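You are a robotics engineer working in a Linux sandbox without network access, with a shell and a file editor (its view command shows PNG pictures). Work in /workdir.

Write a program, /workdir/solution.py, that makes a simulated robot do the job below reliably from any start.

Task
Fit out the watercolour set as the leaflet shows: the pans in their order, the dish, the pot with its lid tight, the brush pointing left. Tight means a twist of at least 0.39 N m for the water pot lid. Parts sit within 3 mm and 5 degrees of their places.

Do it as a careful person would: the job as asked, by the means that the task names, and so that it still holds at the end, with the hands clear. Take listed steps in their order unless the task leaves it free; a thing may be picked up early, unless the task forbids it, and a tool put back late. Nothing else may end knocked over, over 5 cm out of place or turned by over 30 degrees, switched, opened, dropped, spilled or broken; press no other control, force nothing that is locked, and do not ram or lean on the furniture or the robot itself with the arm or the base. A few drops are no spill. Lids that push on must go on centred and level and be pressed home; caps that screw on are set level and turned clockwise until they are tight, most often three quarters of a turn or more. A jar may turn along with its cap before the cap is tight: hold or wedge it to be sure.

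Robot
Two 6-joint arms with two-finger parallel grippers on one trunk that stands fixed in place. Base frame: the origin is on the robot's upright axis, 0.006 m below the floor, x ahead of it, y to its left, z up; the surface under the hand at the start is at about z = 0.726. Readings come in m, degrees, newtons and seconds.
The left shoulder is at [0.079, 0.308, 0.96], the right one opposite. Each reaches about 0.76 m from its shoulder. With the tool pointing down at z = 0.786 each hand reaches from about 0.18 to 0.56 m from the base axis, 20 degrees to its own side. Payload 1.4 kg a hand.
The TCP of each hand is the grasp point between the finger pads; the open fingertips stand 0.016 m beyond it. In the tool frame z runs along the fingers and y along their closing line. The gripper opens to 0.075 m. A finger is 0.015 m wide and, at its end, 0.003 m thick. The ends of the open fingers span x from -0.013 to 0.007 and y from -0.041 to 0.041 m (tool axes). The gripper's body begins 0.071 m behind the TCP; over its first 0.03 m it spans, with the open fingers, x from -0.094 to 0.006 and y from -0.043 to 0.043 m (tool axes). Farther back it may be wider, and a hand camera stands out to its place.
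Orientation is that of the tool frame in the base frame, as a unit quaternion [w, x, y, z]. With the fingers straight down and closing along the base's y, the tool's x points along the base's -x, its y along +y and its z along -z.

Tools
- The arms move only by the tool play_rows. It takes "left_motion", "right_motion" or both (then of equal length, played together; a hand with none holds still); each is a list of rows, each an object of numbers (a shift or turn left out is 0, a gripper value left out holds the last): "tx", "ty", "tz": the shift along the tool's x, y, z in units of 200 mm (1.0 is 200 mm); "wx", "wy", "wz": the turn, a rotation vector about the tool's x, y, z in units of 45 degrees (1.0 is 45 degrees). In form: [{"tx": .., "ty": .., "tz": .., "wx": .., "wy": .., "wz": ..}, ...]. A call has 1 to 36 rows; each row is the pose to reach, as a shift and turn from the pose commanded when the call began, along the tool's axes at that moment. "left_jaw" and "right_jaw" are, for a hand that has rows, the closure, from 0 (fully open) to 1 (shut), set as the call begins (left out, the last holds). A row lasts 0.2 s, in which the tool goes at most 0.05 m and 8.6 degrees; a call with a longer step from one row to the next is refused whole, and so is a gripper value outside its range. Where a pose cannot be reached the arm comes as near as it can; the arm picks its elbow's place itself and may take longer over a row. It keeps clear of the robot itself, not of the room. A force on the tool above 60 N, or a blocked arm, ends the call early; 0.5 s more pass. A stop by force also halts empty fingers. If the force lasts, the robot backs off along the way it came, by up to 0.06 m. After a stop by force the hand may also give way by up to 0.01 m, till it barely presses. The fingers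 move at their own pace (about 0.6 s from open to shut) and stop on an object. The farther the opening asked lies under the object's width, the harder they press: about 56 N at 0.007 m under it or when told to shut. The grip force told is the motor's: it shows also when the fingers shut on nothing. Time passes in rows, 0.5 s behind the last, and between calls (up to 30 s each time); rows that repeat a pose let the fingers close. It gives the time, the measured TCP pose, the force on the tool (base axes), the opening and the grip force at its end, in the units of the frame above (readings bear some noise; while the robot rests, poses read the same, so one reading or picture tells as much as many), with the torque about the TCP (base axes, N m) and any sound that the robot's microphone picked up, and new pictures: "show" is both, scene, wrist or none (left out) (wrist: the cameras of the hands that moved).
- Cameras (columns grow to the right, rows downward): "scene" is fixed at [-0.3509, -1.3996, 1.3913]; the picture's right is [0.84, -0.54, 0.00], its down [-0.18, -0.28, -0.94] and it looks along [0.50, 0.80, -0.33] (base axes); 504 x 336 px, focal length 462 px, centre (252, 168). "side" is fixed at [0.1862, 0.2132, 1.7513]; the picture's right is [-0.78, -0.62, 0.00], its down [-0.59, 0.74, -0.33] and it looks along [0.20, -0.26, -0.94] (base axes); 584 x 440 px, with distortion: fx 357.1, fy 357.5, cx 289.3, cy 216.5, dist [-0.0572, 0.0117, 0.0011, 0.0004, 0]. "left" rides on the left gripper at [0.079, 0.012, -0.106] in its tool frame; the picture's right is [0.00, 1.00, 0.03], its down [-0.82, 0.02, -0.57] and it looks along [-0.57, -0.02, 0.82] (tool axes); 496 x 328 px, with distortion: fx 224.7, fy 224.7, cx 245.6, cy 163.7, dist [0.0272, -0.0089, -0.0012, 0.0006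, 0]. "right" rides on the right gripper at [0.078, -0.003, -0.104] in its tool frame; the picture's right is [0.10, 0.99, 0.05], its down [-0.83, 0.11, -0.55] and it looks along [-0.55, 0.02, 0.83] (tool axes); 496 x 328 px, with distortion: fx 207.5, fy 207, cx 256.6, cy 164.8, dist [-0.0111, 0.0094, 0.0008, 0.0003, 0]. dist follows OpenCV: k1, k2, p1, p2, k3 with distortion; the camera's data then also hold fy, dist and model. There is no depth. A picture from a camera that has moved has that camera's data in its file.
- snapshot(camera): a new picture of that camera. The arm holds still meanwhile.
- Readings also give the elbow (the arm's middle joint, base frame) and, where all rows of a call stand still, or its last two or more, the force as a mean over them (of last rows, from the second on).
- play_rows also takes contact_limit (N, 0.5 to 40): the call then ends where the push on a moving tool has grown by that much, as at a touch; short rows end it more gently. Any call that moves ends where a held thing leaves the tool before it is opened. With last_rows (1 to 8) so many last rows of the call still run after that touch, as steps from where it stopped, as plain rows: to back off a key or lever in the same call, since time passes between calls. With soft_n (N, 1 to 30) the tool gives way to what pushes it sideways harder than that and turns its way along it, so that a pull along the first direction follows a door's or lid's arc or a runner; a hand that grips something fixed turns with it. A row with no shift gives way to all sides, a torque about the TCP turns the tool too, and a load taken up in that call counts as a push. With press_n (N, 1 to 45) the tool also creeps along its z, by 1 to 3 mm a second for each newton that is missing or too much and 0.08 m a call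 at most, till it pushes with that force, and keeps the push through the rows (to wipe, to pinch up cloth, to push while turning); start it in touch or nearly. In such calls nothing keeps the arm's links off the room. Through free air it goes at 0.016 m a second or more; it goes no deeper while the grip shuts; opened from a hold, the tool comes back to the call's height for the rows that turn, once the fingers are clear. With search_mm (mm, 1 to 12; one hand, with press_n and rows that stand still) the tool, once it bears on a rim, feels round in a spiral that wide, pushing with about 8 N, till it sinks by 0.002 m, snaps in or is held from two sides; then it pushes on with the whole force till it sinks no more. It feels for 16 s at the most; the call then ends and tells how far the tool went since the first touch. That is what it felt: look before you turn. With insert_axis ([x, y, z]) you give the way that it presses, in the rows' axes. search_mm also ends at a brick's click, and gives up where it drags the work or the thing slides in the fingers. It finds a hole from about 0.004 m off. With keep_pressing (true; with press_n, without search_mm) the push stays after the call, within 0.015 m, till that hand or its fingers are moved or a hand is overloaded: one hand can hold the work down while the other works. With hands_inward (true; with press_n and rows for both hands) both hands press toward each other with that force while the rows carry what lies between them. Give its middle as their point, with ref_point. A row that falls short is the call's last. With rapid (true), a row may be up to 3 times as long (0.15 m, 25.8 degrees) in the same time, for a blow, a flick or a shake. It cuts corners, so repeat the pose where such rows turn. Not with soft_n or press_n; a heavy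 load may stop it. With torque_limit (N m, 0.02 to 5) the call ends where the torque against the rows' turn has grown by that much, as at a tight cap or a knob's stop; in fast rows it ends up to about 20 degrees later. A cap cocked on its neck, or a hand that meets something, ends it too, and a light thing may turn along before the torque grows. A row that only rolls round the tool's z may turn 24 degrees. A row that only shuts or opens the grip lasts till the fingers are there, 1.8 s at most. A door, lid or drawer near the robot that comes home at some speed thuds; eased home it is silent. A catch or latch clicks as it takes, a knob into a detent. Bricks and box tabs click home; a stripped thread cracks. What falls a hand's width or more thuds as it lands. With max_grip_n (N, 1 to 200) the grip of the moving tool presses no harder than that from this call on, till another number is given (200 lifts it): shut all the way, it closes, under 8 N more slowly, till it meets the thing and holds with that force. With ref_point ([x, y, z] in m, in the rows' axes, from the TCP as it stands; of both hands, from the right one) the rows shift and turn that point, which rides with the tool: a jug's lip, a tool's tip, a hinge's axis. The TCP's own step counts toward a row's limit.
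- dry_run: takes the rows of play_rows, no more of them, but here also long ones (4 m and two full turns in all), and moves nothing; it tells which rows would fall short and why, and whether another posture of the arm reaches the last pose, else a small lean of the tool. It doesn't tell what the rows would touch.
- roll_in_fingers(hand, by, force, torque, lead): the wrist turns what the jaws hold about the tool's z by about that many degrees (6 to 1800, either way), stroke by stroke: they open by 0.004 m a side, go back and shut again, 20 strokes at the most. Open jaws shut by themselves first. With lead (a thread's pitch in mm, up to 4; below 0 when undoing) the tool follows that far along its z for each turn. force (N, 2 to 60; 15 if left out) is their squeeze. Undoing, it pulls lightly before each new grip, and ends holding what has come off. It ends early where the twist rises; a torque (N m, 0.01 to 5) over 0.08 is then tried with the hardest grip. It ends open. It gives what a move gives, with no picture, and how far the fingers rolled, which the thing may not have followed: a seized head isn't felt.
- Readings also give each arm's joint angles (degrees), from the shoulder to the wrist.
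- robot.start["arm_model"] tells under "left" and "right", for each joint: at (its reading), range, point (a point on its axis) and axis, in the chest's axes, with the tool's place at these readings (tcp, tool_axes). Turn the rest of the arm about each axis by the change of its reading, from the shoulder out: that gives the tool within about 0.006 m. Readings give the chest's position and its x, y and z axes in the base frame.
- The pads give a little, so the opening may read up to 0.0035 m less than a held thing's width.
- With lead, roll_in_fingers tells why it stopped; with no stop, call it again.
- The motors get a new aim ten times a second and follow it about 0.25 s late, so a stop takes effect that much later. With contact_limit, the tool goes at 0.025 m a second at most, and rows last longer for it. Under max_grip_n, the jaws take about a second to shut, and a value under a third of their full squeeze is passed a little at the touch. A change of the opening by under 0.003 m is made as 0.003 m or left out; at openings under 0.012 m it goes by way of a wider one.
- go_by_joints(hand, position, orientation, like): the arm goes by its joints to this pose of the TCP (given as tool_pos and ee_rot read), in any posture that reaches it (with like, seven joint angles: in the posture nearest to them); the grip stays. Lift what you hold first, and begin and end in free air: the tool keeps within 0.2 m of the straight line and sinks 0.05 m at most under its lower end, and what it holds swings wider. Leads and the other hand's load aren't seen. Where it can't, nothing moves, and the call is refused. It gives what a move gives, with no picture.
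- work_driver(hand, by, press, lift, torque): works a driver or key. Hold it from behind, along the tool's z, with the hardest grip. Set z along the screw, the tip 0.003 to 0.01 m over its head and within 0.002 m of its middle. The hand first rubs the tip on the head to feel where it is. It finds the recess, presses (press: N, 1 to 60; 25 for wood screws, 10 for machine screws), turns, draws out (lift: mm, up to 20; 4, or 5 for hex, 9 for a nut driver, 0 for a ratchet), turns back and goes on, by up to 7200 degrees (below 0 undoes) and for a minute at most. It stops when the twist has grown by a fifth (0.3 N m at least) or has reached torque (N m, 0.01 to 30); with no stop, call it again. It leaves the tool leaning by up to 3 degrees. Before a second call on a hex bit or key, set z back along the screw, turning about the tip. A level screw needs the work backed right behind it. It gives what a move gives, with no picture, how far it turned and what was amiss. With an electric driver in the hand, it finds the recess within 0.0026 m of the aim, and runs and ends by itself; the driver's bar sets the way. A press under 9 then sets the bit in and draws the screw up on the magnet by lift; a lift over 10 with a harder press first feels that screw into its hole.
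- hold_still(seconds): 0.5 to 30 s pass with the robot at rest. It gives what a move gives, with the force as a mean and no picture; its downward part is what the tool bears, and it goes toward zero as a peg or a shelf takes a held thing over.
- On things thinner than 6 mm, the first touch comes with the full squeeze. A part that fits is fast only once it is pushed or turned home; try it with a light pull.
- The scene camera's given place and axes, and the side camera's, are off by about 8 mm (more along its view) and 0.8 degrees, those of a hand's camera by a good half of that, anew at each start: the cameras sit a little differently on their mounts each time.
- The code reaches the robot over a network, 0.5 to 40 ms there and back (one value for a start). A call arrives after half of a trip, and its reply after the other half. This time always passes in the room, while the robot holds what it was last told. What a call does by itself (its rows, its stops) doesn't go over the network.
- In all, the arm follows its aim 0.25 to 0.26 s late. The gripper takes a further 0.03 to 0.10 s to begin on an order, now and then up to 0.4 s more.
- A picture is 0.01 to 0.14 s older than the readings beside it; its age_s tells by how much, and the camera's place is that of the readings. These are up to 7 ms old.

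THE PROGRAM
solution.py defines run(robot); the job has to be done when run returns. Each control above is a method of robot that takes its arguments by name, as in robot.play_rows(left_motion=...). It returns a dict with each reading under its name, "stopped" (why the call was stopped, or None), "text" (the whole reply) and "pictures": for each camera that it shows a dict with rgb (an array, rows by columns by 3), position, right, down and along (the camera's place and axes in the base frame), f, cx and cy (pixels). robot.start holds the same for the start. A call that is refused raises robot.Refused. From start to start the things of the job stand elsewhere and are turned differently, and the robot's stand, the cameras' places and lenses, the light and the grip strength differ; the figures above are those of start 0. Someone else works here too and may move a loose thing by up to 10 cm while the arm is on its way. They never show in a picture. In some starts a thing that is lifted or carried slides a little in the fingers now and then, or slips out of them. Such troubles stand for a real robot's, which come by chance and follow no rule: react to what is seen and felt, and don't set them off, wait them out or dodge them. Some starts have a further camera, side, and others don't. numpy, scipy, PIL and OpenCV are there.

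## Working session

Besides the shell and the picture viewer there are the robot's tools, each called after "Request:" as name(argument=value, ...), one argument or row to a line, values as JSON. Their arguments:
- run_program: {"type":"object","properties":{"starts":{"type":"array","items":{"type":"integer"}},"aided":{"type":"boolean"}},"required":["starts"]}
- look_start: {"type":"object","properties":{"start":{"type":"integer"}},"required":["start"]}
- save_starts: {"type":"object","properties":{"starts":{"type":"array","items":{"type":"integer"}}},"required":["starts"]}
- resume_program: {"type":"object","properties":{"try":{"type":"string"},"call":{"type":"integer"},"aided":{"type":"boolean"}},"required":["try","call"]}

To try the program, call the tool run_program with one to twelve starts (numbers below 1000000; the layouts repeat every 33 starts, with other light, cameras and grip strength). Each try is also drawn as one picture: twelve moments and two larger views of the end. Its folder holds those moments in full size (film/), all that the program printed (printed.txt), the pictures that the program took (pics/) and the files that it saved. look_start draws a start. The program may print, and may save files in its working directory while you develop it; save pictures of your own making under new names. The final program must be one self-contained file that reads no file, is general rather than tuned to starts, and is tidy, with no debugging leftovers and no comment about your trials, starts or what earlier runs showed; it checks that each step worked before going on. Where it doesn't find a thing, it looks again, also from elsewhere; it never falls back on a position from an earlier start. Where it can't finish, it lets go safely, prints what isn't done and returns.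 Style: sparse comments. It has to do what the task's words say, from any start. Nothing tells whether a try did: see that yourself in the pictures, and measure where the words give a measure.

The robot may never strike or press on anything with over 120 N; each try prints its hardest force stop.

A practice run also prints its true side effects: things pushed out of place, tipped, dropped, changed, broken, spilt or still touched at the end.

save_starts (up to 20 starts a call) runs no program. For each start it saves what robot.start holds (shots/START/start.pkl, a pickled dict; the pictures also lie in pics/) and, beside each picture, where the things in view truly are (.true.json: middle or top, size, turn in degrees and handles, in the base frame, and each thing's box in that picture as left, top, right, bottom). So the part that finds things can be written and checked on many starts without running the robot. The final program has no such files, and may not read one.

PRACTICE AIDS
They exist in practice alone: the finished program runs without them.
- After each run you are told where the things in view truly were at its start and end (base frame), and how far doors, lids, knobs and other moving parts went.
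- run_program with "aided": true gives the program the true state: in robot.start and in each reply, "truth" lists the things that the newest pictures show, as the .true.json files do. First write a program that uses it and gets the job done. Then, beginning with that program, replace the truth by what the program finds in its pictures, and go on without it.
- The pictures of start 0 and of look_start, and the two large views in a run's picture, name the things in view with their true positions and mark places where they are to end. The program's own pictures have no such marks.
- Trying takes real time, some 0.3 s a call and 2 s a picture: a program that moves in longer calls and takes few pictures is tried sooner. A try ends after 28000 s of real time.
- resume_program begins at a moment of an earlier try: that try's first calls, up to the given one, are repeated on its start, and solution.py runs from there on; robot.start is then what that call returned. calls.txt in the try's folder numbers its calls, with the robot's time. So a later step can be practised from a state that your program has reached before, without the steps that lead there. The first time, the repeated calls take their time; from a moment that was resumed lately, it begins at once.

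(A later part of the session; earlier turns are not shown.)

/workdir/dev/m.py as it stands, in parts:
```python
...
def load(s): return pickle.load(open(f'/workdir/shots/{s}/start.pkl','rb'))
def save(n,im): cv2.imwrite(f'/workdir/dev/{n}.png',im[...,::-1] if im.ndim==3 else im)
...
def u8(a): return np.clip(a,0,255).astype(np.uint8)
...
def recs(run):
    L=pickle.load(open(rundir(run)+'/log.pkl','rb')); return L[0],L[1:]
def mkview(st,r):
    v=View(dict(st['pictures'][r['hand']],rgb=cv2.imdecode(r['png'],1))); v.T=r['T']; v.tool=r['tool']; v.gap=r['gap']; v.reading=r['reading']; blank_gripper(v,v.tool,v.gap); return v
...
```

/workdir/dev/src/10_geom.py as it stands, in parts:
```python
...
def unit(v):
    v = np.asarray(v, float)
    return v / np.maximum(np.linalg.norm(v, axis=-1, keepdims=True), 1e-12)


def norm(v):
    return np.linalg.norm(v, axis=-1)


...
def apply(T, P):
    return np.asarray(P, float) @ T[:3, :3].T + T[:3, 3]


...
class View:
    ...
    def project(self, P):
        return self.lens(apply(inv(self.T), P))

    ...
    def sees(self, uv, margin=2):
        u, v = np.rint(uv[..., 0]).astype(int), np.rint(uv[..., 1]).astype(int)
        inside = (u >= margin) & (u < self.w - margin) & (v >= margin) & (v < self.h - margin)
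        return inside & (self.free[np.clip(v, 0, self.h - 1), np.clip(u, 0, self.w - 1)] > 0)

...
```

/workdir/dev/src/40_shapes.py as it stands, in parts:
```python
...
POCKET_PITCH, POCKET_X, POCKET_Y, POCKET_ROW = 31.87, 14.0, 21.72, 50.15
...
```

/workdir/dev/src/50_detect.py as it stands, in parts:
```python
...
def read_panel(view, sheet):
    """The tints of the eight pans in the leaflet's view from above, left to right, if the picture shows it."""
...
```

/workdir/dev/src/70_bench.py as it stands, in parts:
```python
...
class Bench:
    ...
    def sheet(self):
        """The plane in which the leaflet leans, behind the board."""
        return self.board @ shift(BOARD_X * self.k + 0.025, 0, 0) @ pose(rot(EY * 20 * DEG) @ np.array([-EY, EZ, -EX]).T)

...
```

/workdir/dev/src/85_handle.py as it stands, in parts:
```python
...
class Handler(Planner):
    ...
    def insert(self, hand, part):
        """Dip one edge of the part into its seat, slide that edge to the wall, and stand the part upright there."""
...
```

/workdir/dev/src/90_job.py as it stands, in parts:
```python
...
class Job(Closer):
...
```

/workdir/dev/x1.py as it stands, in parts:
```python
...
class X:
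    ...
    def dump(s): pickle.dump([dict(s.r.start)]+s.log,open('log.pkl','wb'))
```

View /workdir/dev/a.png

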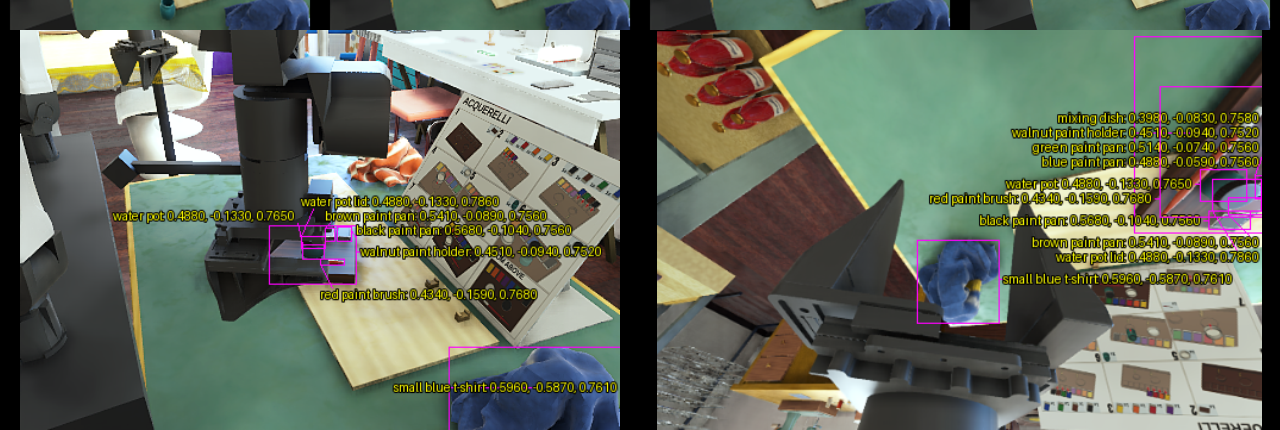

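View /workdir/start0/pics/000_side.png

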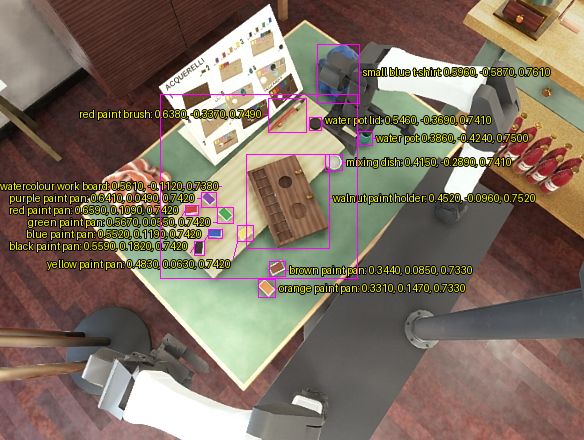

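```bash
cd /workdir/dev; cat > /tmp/t20.py <<'E'
import sys,os; sys.path.insert(0,'/workdir/dev')
from m import *
import m
xs,ys=np.arange(-150,150.1,0.2),np.arange(100,-100.1,-0.2); out=[]
for run in sys.argv[2:]:
    st,L=recs(run); x=next(x for x in L if 'follow' in x)
    class R: start=st
    b=Job(R); b.k,b.board=x['k'],x['follow'][0]['board']; P=apply(b.sheet,(0.2,0.06,0))
    c=[(norm(r['T'][:3,3]-P)/max(0.05,unit(r['T'][:3,3]-P)@b.sheet[:3,2]),i) for i,r in enumerate(L) if unit(P-r['T'][:3,3])@r['T'][:3,2]>0.78]; n=0
    for d,i in sorted(c)[:40]:
        v=mkview(st,L[i]); got=[]; f0=m.colours_at; m.colours_at=lambda v,T,p:(got.append((T,p)),f0(v,T,p))[1]
        t=read_panel(v,b.sheet); m.colours_at=f0
        if t is None: continue
        T,p=got[1]; k=p[0,1]/POCKET_ROW; X,Y=np.meshgrid(xs,ys); uv=v.project(apply(T,np.stack([X,Y,0*X],-1)*k)).astype(np.float32)
        if v.sees(uv[::20,::20]).mean()<0.98: continue
        out.append((d,u8(cv2.remap(v.rgb,uv[...,0],uv[...,1],cv2.INTER_CUBIC)))); n+=1
        if n>=8: break
    print(run,n,[round(o[0],2) for o in out[-n:]][:2]); del st,L
pickle.dump(out,open('/tmp/sv/panel%s.pkl'%sys.argv[1],'wb'))
E
(python3 /tmp/t20.py 0 028_start7 028_start0 029_start8 028_start4 & python3 /tmp/t20.py 1 028_start12 028_start9 028_start16 028_start1; wait); python3 - <<'E'
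from m import *
o=sorted(sum((pickle.load(open('/tmp/sv/panel%d.pkl'%i,'rb')) for i in (0,1)),[]),key=lambda x:x[0])[:30]; print(len(o))
im=u8(np.mean([x[1]*(220/np.percentile(x[1],95)) for x in o],0)); np.save('/tmp/sv/panel.npy',im)
for x in (19.8-96.4,19.8-65.5,19.8-34.4,19.8+96.4,-135,135,-53.1,53.1): 
    u=int((x+150)*5); im[740:800,u]=(0,255,255); im[890:960,u]=(0,255,255)
save('a',im[400:])
E
```

```text
028_start12 8 [np.float64(0.27), np.float64(0.27)]
028_start9 8 [np.float64(0.26), np.float64(0.26)]
028_start16 8 [np.float64(0.15), np.float64(0.15)]
028_start1 8 [np.float64(0.3), np.float64(0.33)]
028_start7 8 [np.float64(0.16), np.float64(0.17)]
028_start0 0 [np.float64(0.16), np.float64(0.17)]
029_start8 2 [np.float64(0.3), np.float64(0.31)]
028_start4 8 [np.float64(0.25), np.float64(0.25)]
30
```

View /workdir/dev/a.png

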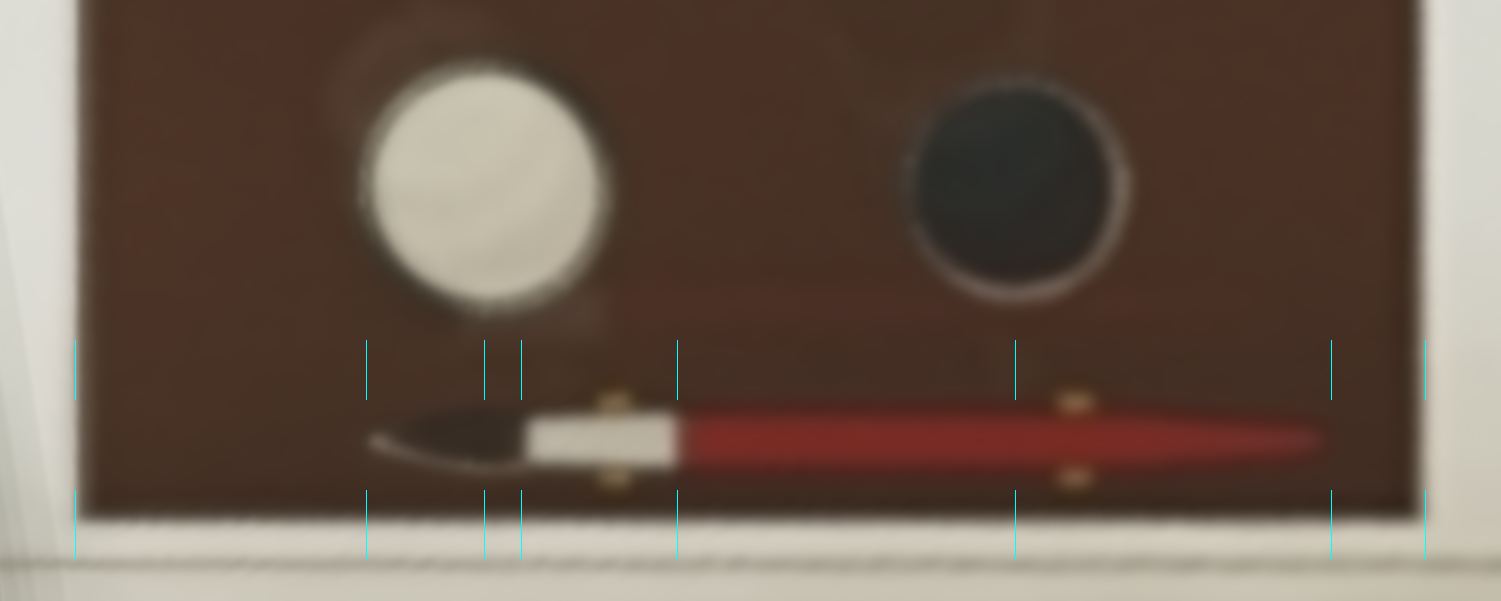

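```bash
cd /workdir/dev; wc src/*.py; cat mk.sh; cat src/60_hand.py
```

```text
   172    682   5073 src/10_geom.py
    61    401   3042 src/20_kin.py
   164   1209   8524 src/30_edges.py
   201   1422   9956 src/40_shapes.py
   198   1422   9915 src/50_detect.py
   263   1695  13894 src/60_hand.py
   306   1932  13636 src/65_parts.py
   293   2113  16969 src/70_bench.py
    86    726   5102 src/80_plan.py
   301   1993  16261 src/85_handle.py
   138    906   7175 src/88_lid.py
   161    767   7197 src/90_job.py
  2344  15268 116744 total
cd /workdir/dev; for f in src/*.py $1 dbg.py; do cat $f; echo; echo; done > ../solution.py; python3 -c "import ast;ast.parse(open('../solution.py').read())"
# ---------------------------------------------------------------- hands

OPEN = 0.075
ROW_UNITS = np.repeat([0.2, 45 * DEG], 3)
# How far an arm's errors may go: trunk turn, joint zeros, sag, tool turn, base shift, stretch of the workspace.
ERROR_SPREAD = np.r_[np.r_[[1.8] * 3, 1.8, 1.2, 1.2, 3, 1.6, 1.6, 0.3, 0.5, 2, 1.5, [0.2] * 3] * DEG,
                     [4 * MM] * 3, [0.4 * MM] * 9]
# Friction makes each joint trail its command by its drag. After a run-up it is known to which side.
DRAG = np.array([0.03, 0.22, 0.13, 0.53, 0.43, 0.53]) * DEG
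RUN_UP = np.array([-0.1, 1.05, 0.3, -1.35, -1.3, -1.45]) * DEG


class Trouble(Exception):
    """A step didn't work out."""


class Hand:
    """One arm. Poses are true poses: the readings corrected by the errors learnt from the pictures."""

    def __init__(self, robot, name):
        self.robot, self.name, self.reply = robot, name, robot.start
        chest = pose(np.array(robot.start["chest axes"], float).T, robot.start["chest position"])
        self.chain = Chain(robot.start["arm_model"][name], chest)
        self.side = np.sign(self.chain.base[1])
        self.errors, self.lead = np.zeros(len(ERROR_SPREAD)), np.zeros(6)
        self.command, self.aim, self.sense = self.reading, self.reading, np.zeros(6)
        self.mount = self.told_mount = inv(self.reading) @ View(robot.start["pictures"][name]).T
        self.carried, self.white = {}, 230.0
        self.trunk = [(shift(0, 0, self.chain.base[2] - 0.095), np.array([0.16, 0.44, 0.036]), False),
                      (shift(self.chain.base), np.array([0.068, 0.068, 0.13]), True)]
        self.home = self.polar(30, 0.25, 0.97, 0)

    @property
    def reading(self):
        return pose(from_quaternion(self.reply[self.name + "_ee_rot"]), self.reply[self.name + "_tool_pos"])

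    @property
    def gap(self):
        return self.reply[self.name + "_finger_gap"]

    @property
    def T(self):
        return self.true(self.reading)

    def error_basis(self, read):
        q = self.chain.solve(read)[0]
        _, joints, axes = self.chain.walk(q)
        about = lambda axes, points: np.hstack([np.cross(axes, read[:3, 3] - points), axes]).T
        J = about(axes, joints)
        lever = np.sum(np.cross(EZ, apply(read, [-0.02, 0, -0.1]) - joints) * axes, 1) / 0.1
        place = (read[:3, 3] - [0.4, 0.15 * self.side, 0.8]) / 0.1
        return np.hstack([about(np.eye(3), self.chain.base * EZ), J, (J * lever)[:, 1:5],
                          about(read[:3, :3].T, read[:3, 3]), np.eye(6, 3), np.kron(np.eye(6, 3), place)])

    def true(self, read):
        return nudge(read, self.error_basis(read) @ self.errors)

    def read(self, T):
        read = T
        for _ in range(3):
            read = nudge(T, -self.error_basis(read) @ self.errors)
        return read

    def spare(self, read, gap):
        """How much nearer to the trunk the hand may come."""
        return clearance(apply(read, self.body(gap)), self.trunk, 0.012)

    def room(self, T, gap=OPEN):
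        """The room (radians) to the nearest limit, be it a joint's or the trunk."""
        rough = self.chain.solve(T)[1]
        if rough < -0.5:
            return rough
        read = self.read(T)
        spare = self.spare(read, gap)
        return min(self.chain.solve(read)[1], max(10 * spare, 2.5 * spare))

    def bearing(self, p):
        return np.arctan2(p[1] - self.chain.base[1], p[0] - self.chain.base[0])

    def facing(self, p, pitch=0.0, roll=0.0):
        """The tool at p, pointing down, leaning outward by pitch and rolled about its own axis."""
        return pose(rot(EZ * self.bearing(p)) @ rot(-EY * pitch) @ rot(EZ * roll) @ DOWN, p)

    def polar(self, bearing, radius, z, pitch):
        """A pose by its bearing (degrees, outward of straight ahead) and distance from the arm's base."""
        x, y, _ = self.chain.base + radius * rot(EZ * bearing * DEG * self.side)[:, 0]
        return self.facing((x, y, z), pitch * DEG)

    def aimed(self, target, distance, roll=0, pitch=0):
        """A pose from which the camera sees the target clear of the fingers, or None."""
        back = shift(-self.mount[:3, 3] - distance * unit([-0.3, 0, 0.95]))
        for more in (*range(0, 50, 5), *range(-5, -50, -5)):
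            T = self.facing(target, (pitch + more) * DEG, roll * DEG) @ back
            eye = (T @ self.mount)[:2, 3]
            clear = eye[0] > 0.16 and norm(eye - self.chain.base[:2]) > 0.13 and T[2, 3] > target[2] + 0.06
            if clear and self.room(T) > 5 * DEG:
                return T
        return None

    def raised(self, T, by):
        """T lifted, and drawn in as far as the reach demands."""
        inward = -rot(EZ * self.bearing(T[:3, 3]))[:, 0]
        read = self.read(shift(EZ * by) @ T)
        reached = (back for back in np.arange(0, 0.3, 2 * MM) if self.chain.solve(shift(inward * back) @ read)[1] > DEG)
        return shift(EZ * by + inward * next(reached, 0)) @ T

    def play(self, reads, opening=None, **options):
        """Command these readings, one a row, swerving ahead of the trunk where need be."""
        gap, swerves = max(self.gap, opening or 0), [shift(x, 0, 0) for x in np.arange(0, 0.04, 2 * MM)]
        reads = [next((S @ read for S in swerves if self.spare(S @ read, gap) > 0), read) for read in reads]
        reads = [row for a, b in zip([self.command] + reads, reads) for row in self.between(a, b, 0.04, 8.3 * DEG)]
        if opening is not None:
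            options[self.name + "_jaw"] = float(np.clip(1 - opening / OPEN, 0, 1))
        for first in range(0, len(reads), 36):
            steps = [np.round(gap_between(np.eye(4), inv(self.command) @ read) / ROW_UNITS, 3)
                     for read in reads[first:first + 36]]
            rows = [dict(zip(("tx", "ty", "tz", "wx", "wy", "wz"), step.tolist())) for step in steps]
            self.reply = self.robot.play_rows(**{self.name + "_motion": rows}, **options)
            self.command = self.command @ nudge(np.eye(4), steps[-1] * ROW_UNITS)
            short = "out of reach" in self.reply["text"]
            astray = norm(gap_between(self.command, self.reading)[:3]) > (0.02 if short else 0.035)
            why = self.reply["stopped"] or astray and "it fell short"
            if why or short:
                self.settle()
            if why:
                raise Trouble("%s hand: %s" % (self.name, why))

    def settle(self):
        """After a move that was cut short, make the commanded pose a known one again."""
        self.command, like = self.reading, np.zeros(7)
        like[self.chain.used] = self.chain.solve(self.command)[0] / DEG
        with contextlib.suppress(self.robot.Refused):
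            self.reply = self.robot.go_by_joints(hand=self.name, position=self.command[:3, 3].tolist(),
                                                 orientation=to_quaternion(self.command).tolist(), like=like.tolist())

    def between(self, A, B, pace, rate=7.5 * DEG):
        d = gap_between(A, B)
        n = int(max(1, np.ceil(norm(d[:3]) / pace), np.ceil(norm(d[3:]) / rate)))
        return [nudge(A, d * (i + 1) / n) for i in range(n)]

    def arc(self, start, goal):
        """Rows from one reading to another by way of the joints, with the height changing evenly."""
        q0, q1 = self.chain.solve(start)[0], self.chain.solve(goal)[0]
        path = []
        for t in np.linspace(0, 1, 81)[1:-1]:
            A = self.chain.walk(q0 + (q1 - q0) * t)[0]
            level = shift(0, 0, start[2, 3] + (goal[2, 3] - start[2, 3]) * t - A[2, 3]) @ A
            path.append(level if self.chain.solve(level)[1] > 0 else A)
        path.append(goal)
        rows = [start]
        for here, ahead in zip(path, path[1:] + [None]):
            d = None if ahead is None else gap_between(rows[-1], ahead)
            if d is None or norm(d[:3]) > 0.03 or norm(d[3:]) > 7.5 * DEG:
                rows += self.between(rows[-1], here, 0.035)
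        return rows

    def step(self, d, pace=0.006, **options):
        """Shift the command by d."""
        goal = self.chain.nearest(self.read(self.raised(shift(d) @ self.true(self.command), 0)))
        self.play(self.between(self.command, goal, pace) + [goal], **options)

    def command_for(self, T, more=0):
        return self.chain.nearest(self.read(nudge(T, self.lead)), DRAG * self.sense + more)

    def move(self, T, **options):
        """Go exactly to a pose nearby, in free air."""
        self.aim, self.sense = T, np.sign(RUN_UP)
        above, goal = self.command_for(T, -RUN_UP), self.command_for(T)
        rows = self.between(self.command, above, 7 * MM, 3 * DEG) + [above] + self.between(above, goal, 2 * MM) + [goal]
        self.play(rows, **options)
        most = spread(2.5, 0.8)
        note('miss', gap_between(self.T, T) / U, 'lead', self.lead / U, 'trail', (self.chain.solve(self.command)[0] - self.chain.solve(self.reading)[0]) / DEG)
        self.lead = np.clip(self.lead + 0.35 * np.clip(gap_between(self.T, T), -most, most), -most, most)

    def creep(self, T, **options):
        """Go straight on from an exact move, slowly enough for a touch."""
        turning = self.chain.solve(self.read(T))[0] - self.chain.solve(self.read(self.aim))[0]
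        self.sense = np.where(np.abs(turning) > 0.1 * DEG, np.sign(turning), self.sense)
        path, self.aim = self.between(self.aim, T, 0.9 * MM, 1.2 * DEG), T
        self.play([self.command_for(A) for A in path + [T]], **options)

    def set_jaw(self, opening, rows=3, **options):
        self.play([self.command] * rows, opening, **options)

    def look(self):
        """A picture taken at rest."""
        for _ in range(3):
            view = View(self.robot.snapshot(camera=self.name)["pictures"][self.name])
            if norm(gap_between(view.T, self.reading @ self.told_mount)[:3]) < 0.4 * MM:
                break
            self.play([self.command] * 2)
        view.hand, view.reading, view.gap = self, self.reading, self.gap
        view.eye, view.grazing, view.found = None, [], {}
        return self.locate(view)

    @functools.lru_cache(64)
    def body(self, gap):
        """Points on fingers, gripper, wrist and camera, in the tool's frame."""
        points = []
        for z in (16, 13, 9, 4, -2, -9, -17, -26, -35, -44, -53, -64):
            thick = np.interp(-z, -FINGER_OUTER[:, 2], FINGER_OUTER[:, 1])
            back = np.interp(-z, -FINGER_INNER[1:, 2], FINGER_INNER[1:, 0])
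            across = [side * (gap / 2 / MM + t) for side in (-1, 1) for t in (0, thick)]
            points += itertools.product(np.linspace(back, 6.5, 4), across, [z])
        points += itertools.product(np.linspace(-94, 8, 5), np.linspace(-48, 48, 5), (-66, -100))
        points += itertools.product((-80, -8), (-38, 38), (-140, -195))
        camera = apply(self.told_mount, np.array(list(itertools.product((-20, -7, 7, 20), (-9, 9), (-18, 0)))) * MM)
        return np.vstack([np.array(points) * MM, camera])

    def locate(self, view):
        view.tool = self.true(view.reading)
        view.T = view.tool @ self.mount
        view.free[:] = 1
        blank_gripper(view, view.tool, view.gap + 6 * MM * bool(self.carried))
        return view

    def learn_mount(self, views):
        """Find how the camera sits from the fingers' outline, which stays sharp in the mean of the views."""
        view = View(dict(self.robot.start["pictures"][self.name], rgb=np.mean([v.rgb for v in views], 0)))
        view.T = self.mount
        model = finger_shape(np.mean([v.gap for v in views]))
        moves = np.array(list(itertools.product(np.arange(-12, 13) * MM, repeat=3)))
        T = shift(moves[sweep(view, model, np.eye(4), moves).argmax()])
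        fit = fit_pose(view, lambda eye: model, T, np.r_[[4 * MM] * 3, [0.3 * DEG] * 3])
        if fit.support > 0.7:
            self.mount = inv(fit.T) @ self.mount
        self.white = np.median([v.white for v in views])


def learn_errors(hands, views, holder, board, k):
    """Fit both arms' errors, the poses of holder and board and the set's scale to what the views saw of them."""
    views = [view for view in views if view.eye is not None or view.grazing]
    bases = [view.hand.error_basis(view.reading) * ERROR_SPREAD for view in views]
    units = np.r_[[MM] * 3, [DEG] * 3]
    level = 0.1 * DEG if slope(holder) < 1.3 * DEG and any(view.grazing for view in views) else 2 * DEG

    def unpack(x):
        return (nudge(holder, x[:6] * units), nudge(board, np.r_[x[6:9], 0, 0, x[9]] * units), MM * (1 + x[10] / 100),
                dict(zip(hands, x[11:].reshape(len(hands), -1))))

    def misfit(x):
        H, B, scale, errors = unpack(x)
        one_trunk = (errors[hands[0]] - errors[hands[1]])[:3] * 6
        out = [x[11:], one_trunk, [x[10] / 3], x[6:10] / 50, H[:2, 2] / level]
        for view, basis in zip(views, bases):
            tool = nudge(view.reading, basis @ errors[view.hand])
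            if view.eye is not None:
                d = gap_between(tool, H @ pose(view.eye, view.eye[:3, 3] * scale) @ inv(view.hand.mount))
                d /= units * np.repeat([0.9, 0.2], 3) * max(1, norm(view.eye[:3, 3]) / 250) ** 2
                out.append(d / (1 + d @ d / 25) ** 0.4)
            if view.grazing:
                rays, points, tangents = map(np.array, zip(*view.grazing))
                C = inv(B) @ tool @ view.hand.mount
                sight = points * scale - C[:3, 3]
                d = np.sum(unit(np.cross(rays @ C[:3, :3].T, tangents)) * unit(sight), 1) / 0.005
                out.append(d / (1 + d * d / 6) ** 0.4)
        return np.concatenate(out)

    x = np.concatenate([np.zeros(10), [(k / MM - 1) * 100]] + [hand.errors / ERROR_SPREAD for hand in hands])
    holder, board, k, errors = unpack(least_squares(misfit, x, max_nfev=15, ftol=1e-3).x)
    for hand in hands:
        hand.errors = errors[hand] * ERROR_SPREAD
    return holder, board, k
```

```bash
cd /workdir/dev; cat src/70_bench.py
```

```text
# ---------------------------------------------------------------- what lies where

# Outlooks: bearing, distance from the arm's base, height, pitch.
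HIGH = ((20, 0.34, 0.96, 0), (-15, 0.32, 0.98, 0), (-45, 0.36, 0.96, 0), (-50, 0.24, 0.98, 0), (-25, 0.17, 0.93, -12),
        (15, 0.17, 0.93, -12))
LOW = ((-22, 0.21, 0.87, -8), (-22, 0.32, 0.87, 0), (-22, 0.43, 0.88, 0), (-12, 0.47, 0.9, 10), (14, 0.47, 0.9, 10),
       (20, 0.41, 0.9, 0), (20, 0.32, 0.88, 0), (20, 0.21, 0.87, -8))
WIDE = ((-38, 0.33, 0.87, 0), (-36, 0.46, 0.88, 10), (-22, 0.55, 0.88, 22), (0, 0.55, 0.88, 22), (16, 0.55, 0.88, 22),
        (32, 0.44, 0.88, 5), (40, 0.3, 0.87, 0), (0, 0.4, 0.86, 0), (0, 0.28, 0.86, -5))


class Bench:
    def __init__(self, robot):
        self.hands = [Hand(robot, name) for name in ("left", "right")]
        self.pans = [Pan(paint) for paint in PAINTS]
        self.pan_samples = self.pans[:1] + self.pans[3:5] + [PalePan("yellow")]
        self.dish, self.pot, self.lid, self.brush = Dish("dish"), Pot("pot"), Lid("lid"), Brush("brush")
        self.jar, self.snug, self.tight, self.on_rests = Jar("closed pot"), False, False, True
        self.parts = self.pans + [self.dish, self.pot, self.lid, self.brush]
        for pan in self.pans:
            UpturnedPan(FallenPan(pan, (PAN_Z / 2, PAN_Y, PAN_X)), (PAN_X, PAN_Y, PAN_Z / 2), (50, -36))
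            FallenPan(pan, (PAN_Z / 2, PAN_X, PAN_Y), yaw=np.pi / 2)
        for part, profile in ((self.pot, WHOLE_POT), (self.jar, WHOLE_JAR)):
            UpturnedPot(FallenPot(part, profile), (POT_R, POT_R, part.height / 2), (50, -36))
        self.holder, self.holder_at_first, self.board, self.k = None, None, None, MM

    @property
    def table(self):
        return self.board[2, 3] - BOARD_Z * self.k

    @property
    def sheet(self):
        """The plane in which the leaflet leans, behind the board."""
        return self.board @ shift(BOARD_X * self.k + 0.025, 0, 0) @ pose(rot(EY * 20 * DEG) @ np.array([-EY, EZ, -EX]).T)

    def inside(self, slab, half, p):
        """How far inside the outline of the board or the holder a point lies."""
        return np.min(np.array(half) * self.k - np.abs(apply(inv(slab), p)[..., :2]), -1)

    def on_board(self, p):
        return self.inside(self.board, (BOARD_X, BOARD_Y), p)

    def on_holder(self, p):
        return self.inside(self.holder, (HOLDER_X, HOLDER_Y), p)

    def ground(self, p):
        if self.on_holder(p) > 0:
            return self.holder[2, 3]
        return self.board[2, 3] if self.on_board(p) > 0 else self.table

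    def level(self, part, p):
        """The height of the part's frame when it lies at p. The brush starts out on two rests."""
        raised = part is self.brush and self.on_rests and (part.T is None or norm(p[:2] - part.T[:2, 3]) < 0.025)
        return self.ground(p) + (REST_Z if raised else part.height) * self.k

    def boxes(self, *without):
        """All that a hand must keep clear of."""
        k, without = self.k, [part.upright for part in without]
        slab = lambda T, *half: (T @ shift(0, 0, -half[2] * k), np.array(half) * k, False)
        fixed = [slab(shift(0, 0, self.table), 2000, 2000, 100), slab(self.board, BOARD_X, BOARD_Y, 20),
                 slab(self.holder, HOLDER_X, HOLDER_Y, 20), slab(self.sheet @ shift(0.07, 0.1, 0.01), 260, 190, 50),
                 slab(self.board @ shift(0.07, -BOARD_Y * k - 0.14, 0.08), 100, 80, 50), *self.hands[0].trunk, self.hands[1].trunk[1]]
        fixed += [slab(self.holder @ shift(np.array([x, CRADLE_Y, CRADLE_Z]) * k), 5, 10, 7) for x in CRADLE_XS]
        return fixed + [part.as_it_lies.box(part.T, k) for part in self.parts if part.T is not None and part not in without]

    def travel(self, hand, goal, opening=None, alone=True):
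        """Up, across and down, no higher than what lies between demands."""
        if alone:
            self.park(self.other(hand))
        start, ends = hand.command, (hand.true(hand.command), goal)
        if self.board is None:
            heights, boxes = [max(T[2, 3] for T in ends)], []
        else:
            heights, boxes = min(T[2, 3] for T in ends) + np.arange(0, 0.2, 0.015), self.boxes(*hand.carried)
        points = np.vstack([hand.body(opening or hand.gap)] + [apply(T, part.points(self.k)) for part, T in hand.carried.items()])
        best = -np.inf, None
        for z in heights:
            arc = hand.arc(*[hand.read(hand.raised(T, max(z - T[2, 3], 0))) for T in ends])
            free = clearance(np.array([apply(hand.true(read), points) for read in arc]), boxes)
            free = min(free, *(hand.spare(read, opening or hand.gap) + 0.01 for read in arc))
            if free > best[0] + 2 * MM:
                best = free, arc
            if free > 0.015:
                break
        arc, end = best[1], hand.read(goal)
        rows = hand.between(start, arc[0], 0.015) + arc + arc[-1:] + hand.between(arc[-1], end, 0.015) + [end] * 2
        hand.play(rows, opening)

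    def park(self, hand):
        if norm(gap_between(hand.T, hand.home)[:3]) > 0.04:
            self.travel(hand, hand.home, alone=False)

    def other(self, hand):
        return self.hands[hand is self.hands[0]]

    def holding(self, part):
        return next((hand for hand in self.hands if part in hand.carried), None)

    def tour(self, hand, poses):
        for T in poses:
            if T is not None:
                with contextlib.suppress(Trouble):
                    self.travel(hand, hand.raised(T, 0), None if hand.carried else OPEN)
                yield hand.look()

    def holder_edges(self, eye):
        """The edges of the holder and of what sits in it, evenly spread in the picture and without the hidden ones."""
        seated = [part for part in self.parts if part.home is not None]
        models = [holder_shape(eye, self.k)]
        for i, part in enumerate(seated):
            at = part.seat(self.k)[:3, 3]
            if part in self.pans + [self.dish] and unit(eye - at)[2] > 0.33:
                top = part.outline(eye - at, self.k)
                models.append(scaled(top[top[:, 2] > -2 * MM][::2 if part is self.dish else 3], 1, at))
                models[-1][:, 12] = 30 + i
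        model = np.vstack(models)
        apart = norm(np.diff(unit(model[:, :3] - eye), axis=0, prepend=0))
        model = model[np.diff(np.floor(np.cumsum(np.minimum(apart / 0.012, 1))), prepend=0) > 0]
        sight = model[:, None, :3] + unit(eye - model[:, None, :3]) * np.arange(0, 0.08, 4 * MM)[:, None]
        shown = np.ones(len(model), bool)
        for i, part in enumerate(seated):
            shown &= (distances(sight, part.box(part.home, self.k)).min(1) > 1.8 * MM) | (model[:, 12] == 30 + i)
        return model[shown]

    def fit_holder(self, view, search=8 * MM, turns=(0,), higher=0.0):
        return fit_pose(view, self.holder_edges, shift(0, 0, higher) @ self.holder, spread(8, 2), search, turns,
                        reaches=(8, 6) * bool(search) + (4, 3, 2, 1.5))

    def spot_holder(self, view):
        """The whole holder, near where it was or anywhere in the view; None if it isn't plainly there."""
        seats = [seat for seat, part in ((8, self.dish), (9, self.pot)) if part.home is None]
        if self.holder is None:
            return find_holder(view, 0.75, self.k, self.holder_edges, seats)
        fit = self.fit_holder(view, 12 * MM)
        return fit if whole_holder(fit, seats) else find_holder(view, self.holder[2, 3], self.k, self.holder_edges, seats)

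    def calibrate(self):
        """Find holder and board, and learn from many views of them where the hands truly are."""
        def keep(view, fit):
            if fit is not None:
                eye = inv(fit.T) @ view.T
                view.eye, self.holder = pose(eye, eye[:3, 3] / self.k), fit.T

        def learn(board):
            self.holder, board, self.k = learn_errors(self.hands, views, self.holder, board, self.k)
            for view in views:
                view.hand.locate(view)
            return board

        views = []
        for aside in (0, -14, 14):
            for hand in self.hands:
                seen = list(self.tour(hand, [hand.polar(bearing + aside, *rest) for bearing, *rest in HIGH]))
                hand.learn_mount(seen)
                for view in map(hand.locate, seen):
                    keep(view, self.spot_holder(view))
                views += seen
            if self.holder is not None:
                break
        else:
            raise Trouble("the holder wasn't found")
        learn(np.eye(4))
        for hand in self.hands[::-1]:
            aims = ((0.33, 0, 0), (0.27, -55, 0), (0.22, -30, 10), (0.2, 0, 0), (0.22, 40, 15), (0.26, 70, 0))
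            for view in self.tour(hand, (hand.aimed(self.holder[:3, 3], *aim) for aim in aims)):
                keep(view, self.spot_holder(view))
                views.append(view)
                learn(np.eye(4))
            for view in self.tour(hand, [hand.polar(*outlook) for outlook in LOW]):
                fit = self.fit_holder(view)
                keep(view, fit if whole_holder(fit) else None)
                views.append(view)
        learn(np.eye(4))
        board = find_board(views, self.holder[2, 3] - HOLDER_Z * self.k, self.k)
        if board is None:
            raise Trouble("the work board wasn't found")
        for _ in range(2):
            for view in views:
                view.grazing = board_rays(view, board, self.k)
            board = learn(board)
        self.board, self.holder_at_first = board, self.holder
        return views

    def read_leaflet(self, views):
        """Give each pan the pocket in which the leaflet shows its colour."""
        hand = self.hands[1]
        closer = (hand.aimed(apply(self.sheet, (x, 0.06, 0)), 0.27, 0, 30) for x in (0.2, 0.1, 0.28, 0, -0.1))
        readings = [paint_costs(tints) for view in views if (tints := read_panel(view, self.sheet)) is not None]
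        for view in self.tour(hand, closer) if len(readings) < 2 else ():
            if (tints := read_panel(view, self.sheet)) is not None:
                readings.append(paint_costs(tints))
        if not readings:
            print("The leaflet couldn't be read: the pans go in the order of the colour wheel.")
        pockets = linear_sum_assignment(sum(readings))[1] if readings else range(8)
        note('leaflet', len(readings), pockets)
        for pan, pocket in zip(self.pans, pockets):
            pan.rim = pocket_middle(pocket)

    def groups(self, views, samples, anywhere):
        """Sightings of parts like these, gathered by place: (weight, pose, tint), the best supported first."""
        def possible(view, p):
            return ((anywhere or self.on_holder(p) < 0.01) and norm(p[:2] - self.board[:2, 3]) < 0.62
                    and clearance(np.linspace(p, view.T[:3, 3], 20), leaflet) > -0.01)

        seen, leaflet = [], self.boxes()[3:4]
        levels = [self.table + 6 * MM] + [self.holder[2, 3] - 3 * MM] * anywhere
        for n, (view, part) in enumerate(itertools.product(views, samples)):
            if part not in view.found:
                view.found[part] = [fit for z in levels for fit in sightings(view, part, z, self.k, possible)]
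                if n % 20 == 19:
                    view.hand.play([view.hand.command])
            for fit in view.found[part]:
                p, behind = (view.on_plane(view.project(fit.T[:3, 3]), self.level(part, fit.T[:3, 3]) - z) for z in (0, 0.012))
                if possible(view, p) and abs(fit.T[2, 3] - p[2]) < 0.02:
                    weight = (fit.support * fit.least) ** 2 * min(1.5, (0.3 / norm(p - view.T[:3, 3])) ** 2)
                    seen.append((weight, pose(rot(EZ * heading(fit.T)), p), tint_of(view, fit.T, self.k), view.hand, behind))
        main = max(self.hands, key=lambda hand: sum(s[0] for s in seen if s[3] is hand))
        groups, out = [], []
        for s in sorted(seen, key=lambda s: -s[0]):
            group = next((g for g in groups if norm(g[0][1][:2, 3] - s[1][:2, 3]) < 0.024), None)
            groups.append([s]) if group is None else group.append(s)
        for group in sorted(groups, key=lambda g: -sum(s[0] for s in g)):
            # The shaded wall of a part can pass for another part in front of it.
            group = [s for s in group if all(norm(s[4][:2] - T[:2, 3]) > 0.014 for _, T, _ in out)]
            if group:
                weights = np.array([s[0] for s in group])
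                T = pose(group[0][1], np.average([s[1][:3, 3] for s in group], 0, weights ** 3))
                # Glare only ever adds white, so the deeper tints are the truer ones.
                plain = [s for s in group if s[3] is main and norm(s[1][:3, 3] - T[:3, 3]) < 0.01] or group
                tints = sorted((s[2] for s in plain), key=min)
                out.append((weights.sum(), T, np.median(tints[:len(tints) // 2 + 1], 0)))
        return out

    def assign(self, views, wanted, anywhere, last=False):
        """Set the poses of the wanted parts from the views. Returns those that weren't plainly found.

        As a last resort a faint sighting will do, or a stray pan of any colour."""
        found = []
        for kin, samples in [(self.pans, self.pan_samples)] + [([part], [part]) for part in self.parts[8:]]:
            if not set(kin) & set(wanted):
                continue
            groups = [g for g in self.groups(views, samples, anywhere) if g[0] > 0.8 and not (kin is self.pans and is_white(g[2]))]
            cost = np.full((len(kin), len(groups) + len(kin)), 0.8)
            for (i, part), (j, (weight, T, tint)) in itertools.product(enumerate(kin), enumerate(groups)):
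                unlike = (kin is self.pans) * paint_costs([tint])[i, 0]
                cost[i, j] = 0.6 / (1 + weight) + (0.6 * np.tanh(unlike / 0.6) if last else unlike)
                if part not in wanted and part.T is not None:
                    stayed = norm(part.T[:2, 3] - T[:2, 3]) < 0.018
                    cost[i, j] += -1 if stayed else 0.08 + (part.home is not None)
            for i, j in zip(*linear_sum_assignment(cost)):
                if j < len(groups) and kin[i] in wanted:
                    kin[i].T, kin[i].as_it_lies = groups[j][1], kin[i]
                    found += [kin[i]] * bool(last or groups[j][0] > 0.8 * len(samples))
                    note('assign', kin[i].name, cost[i, j], (groups[j][0], groups[j][1][:3, 3] * 1000, groups[j][2]))
        return [part for part in wanted if part not in found]

    def lies_fallen(self, views, part):
        """Whether the views show the part fallen over; if so, note how. The view most from its side tells which way round."""
        others = [other.T[:2, 3] for other in self.parts if other is not part and other.T is not None]
        seen = [(weight, T, fallen) for fallen in part.falls for weight, T, _ in self.groups(views, [fallen], True)
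                if all(norm(T[:2, 3] - p) > 0.012 for p in others)]
        weight, T, fallen = max(seen, key=lambda s: s[0], default=(0, None, None))
        note('fallen', part.name, weight, fallen and (fallen.height, T[:3, 3] * 1000, heading(T) / DEG))
        if weight < 1.5:
            return False
        ways = [fit.T[:3, 0] * unit(apply(inv(fit.T), view.T[:3, 3]))[0] ** 4
                for view in views for fit in view.found[fallen] if norm(fit.T[:2, 3] - T[:2, 3]) < 0.024]
        part.as_it_lies = fallen
        part.T = fallen.T = T @ turn(EZ * np.pi * (sum(way @ T[:3, 0] for way in ways) < 0))
        return True

    def nearest_hand(self, p):
        return min(self.hands, key=lambda hand: norm(p[:2] - hand.chain.base[:2]) - bool(hand.carried))

    def search(self, wanted, views=()):
        """Look for these parts: in the views at hand, around where they last were, then all over the table."""
        views, anew, rounds, anywhere = list(views), [], [], not views
        missing = self.assign(views, wanted, anywhere)
        for p in (np.r_[part.T[:2, 3], self.board[2, 3] + 0.02] for part in missing if part.T is not None):
            hand = self.nearest_hand(p)
            rounds.insert(0, (hand, [hand.aimed(p, 0.24, roll) for roll in (-60, -20, 20, 60)]))
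            rounds.append((hand, [hand.aimed(q, 0.2) for q in ring(p, 0.1, ANY, 6)[:, :3] if q[0] > 0.22]))
        hands = self.hands if set(missing) & set(self.pans) else self.hands[::-1]
        rounds += [(hand, [hand.polar(*outlook) for outlook in tour]) for tour in (WIDE, LOW) for hand in hands]
        for n, (hand, poses) in enumerate(rounds, 1):
            if missing:
                anew += self.tour(hand, poses)
                missing = [part for part in self.assign(views + anew, wanted, anywhere, n == len(rounds))
                           if not self.lies_fallen(anew, part)]
        for part in missing:
            part.failures += 2
        if missing:
            raise Trouble("not found: " + ", ".join(part.name for part in missing))
```

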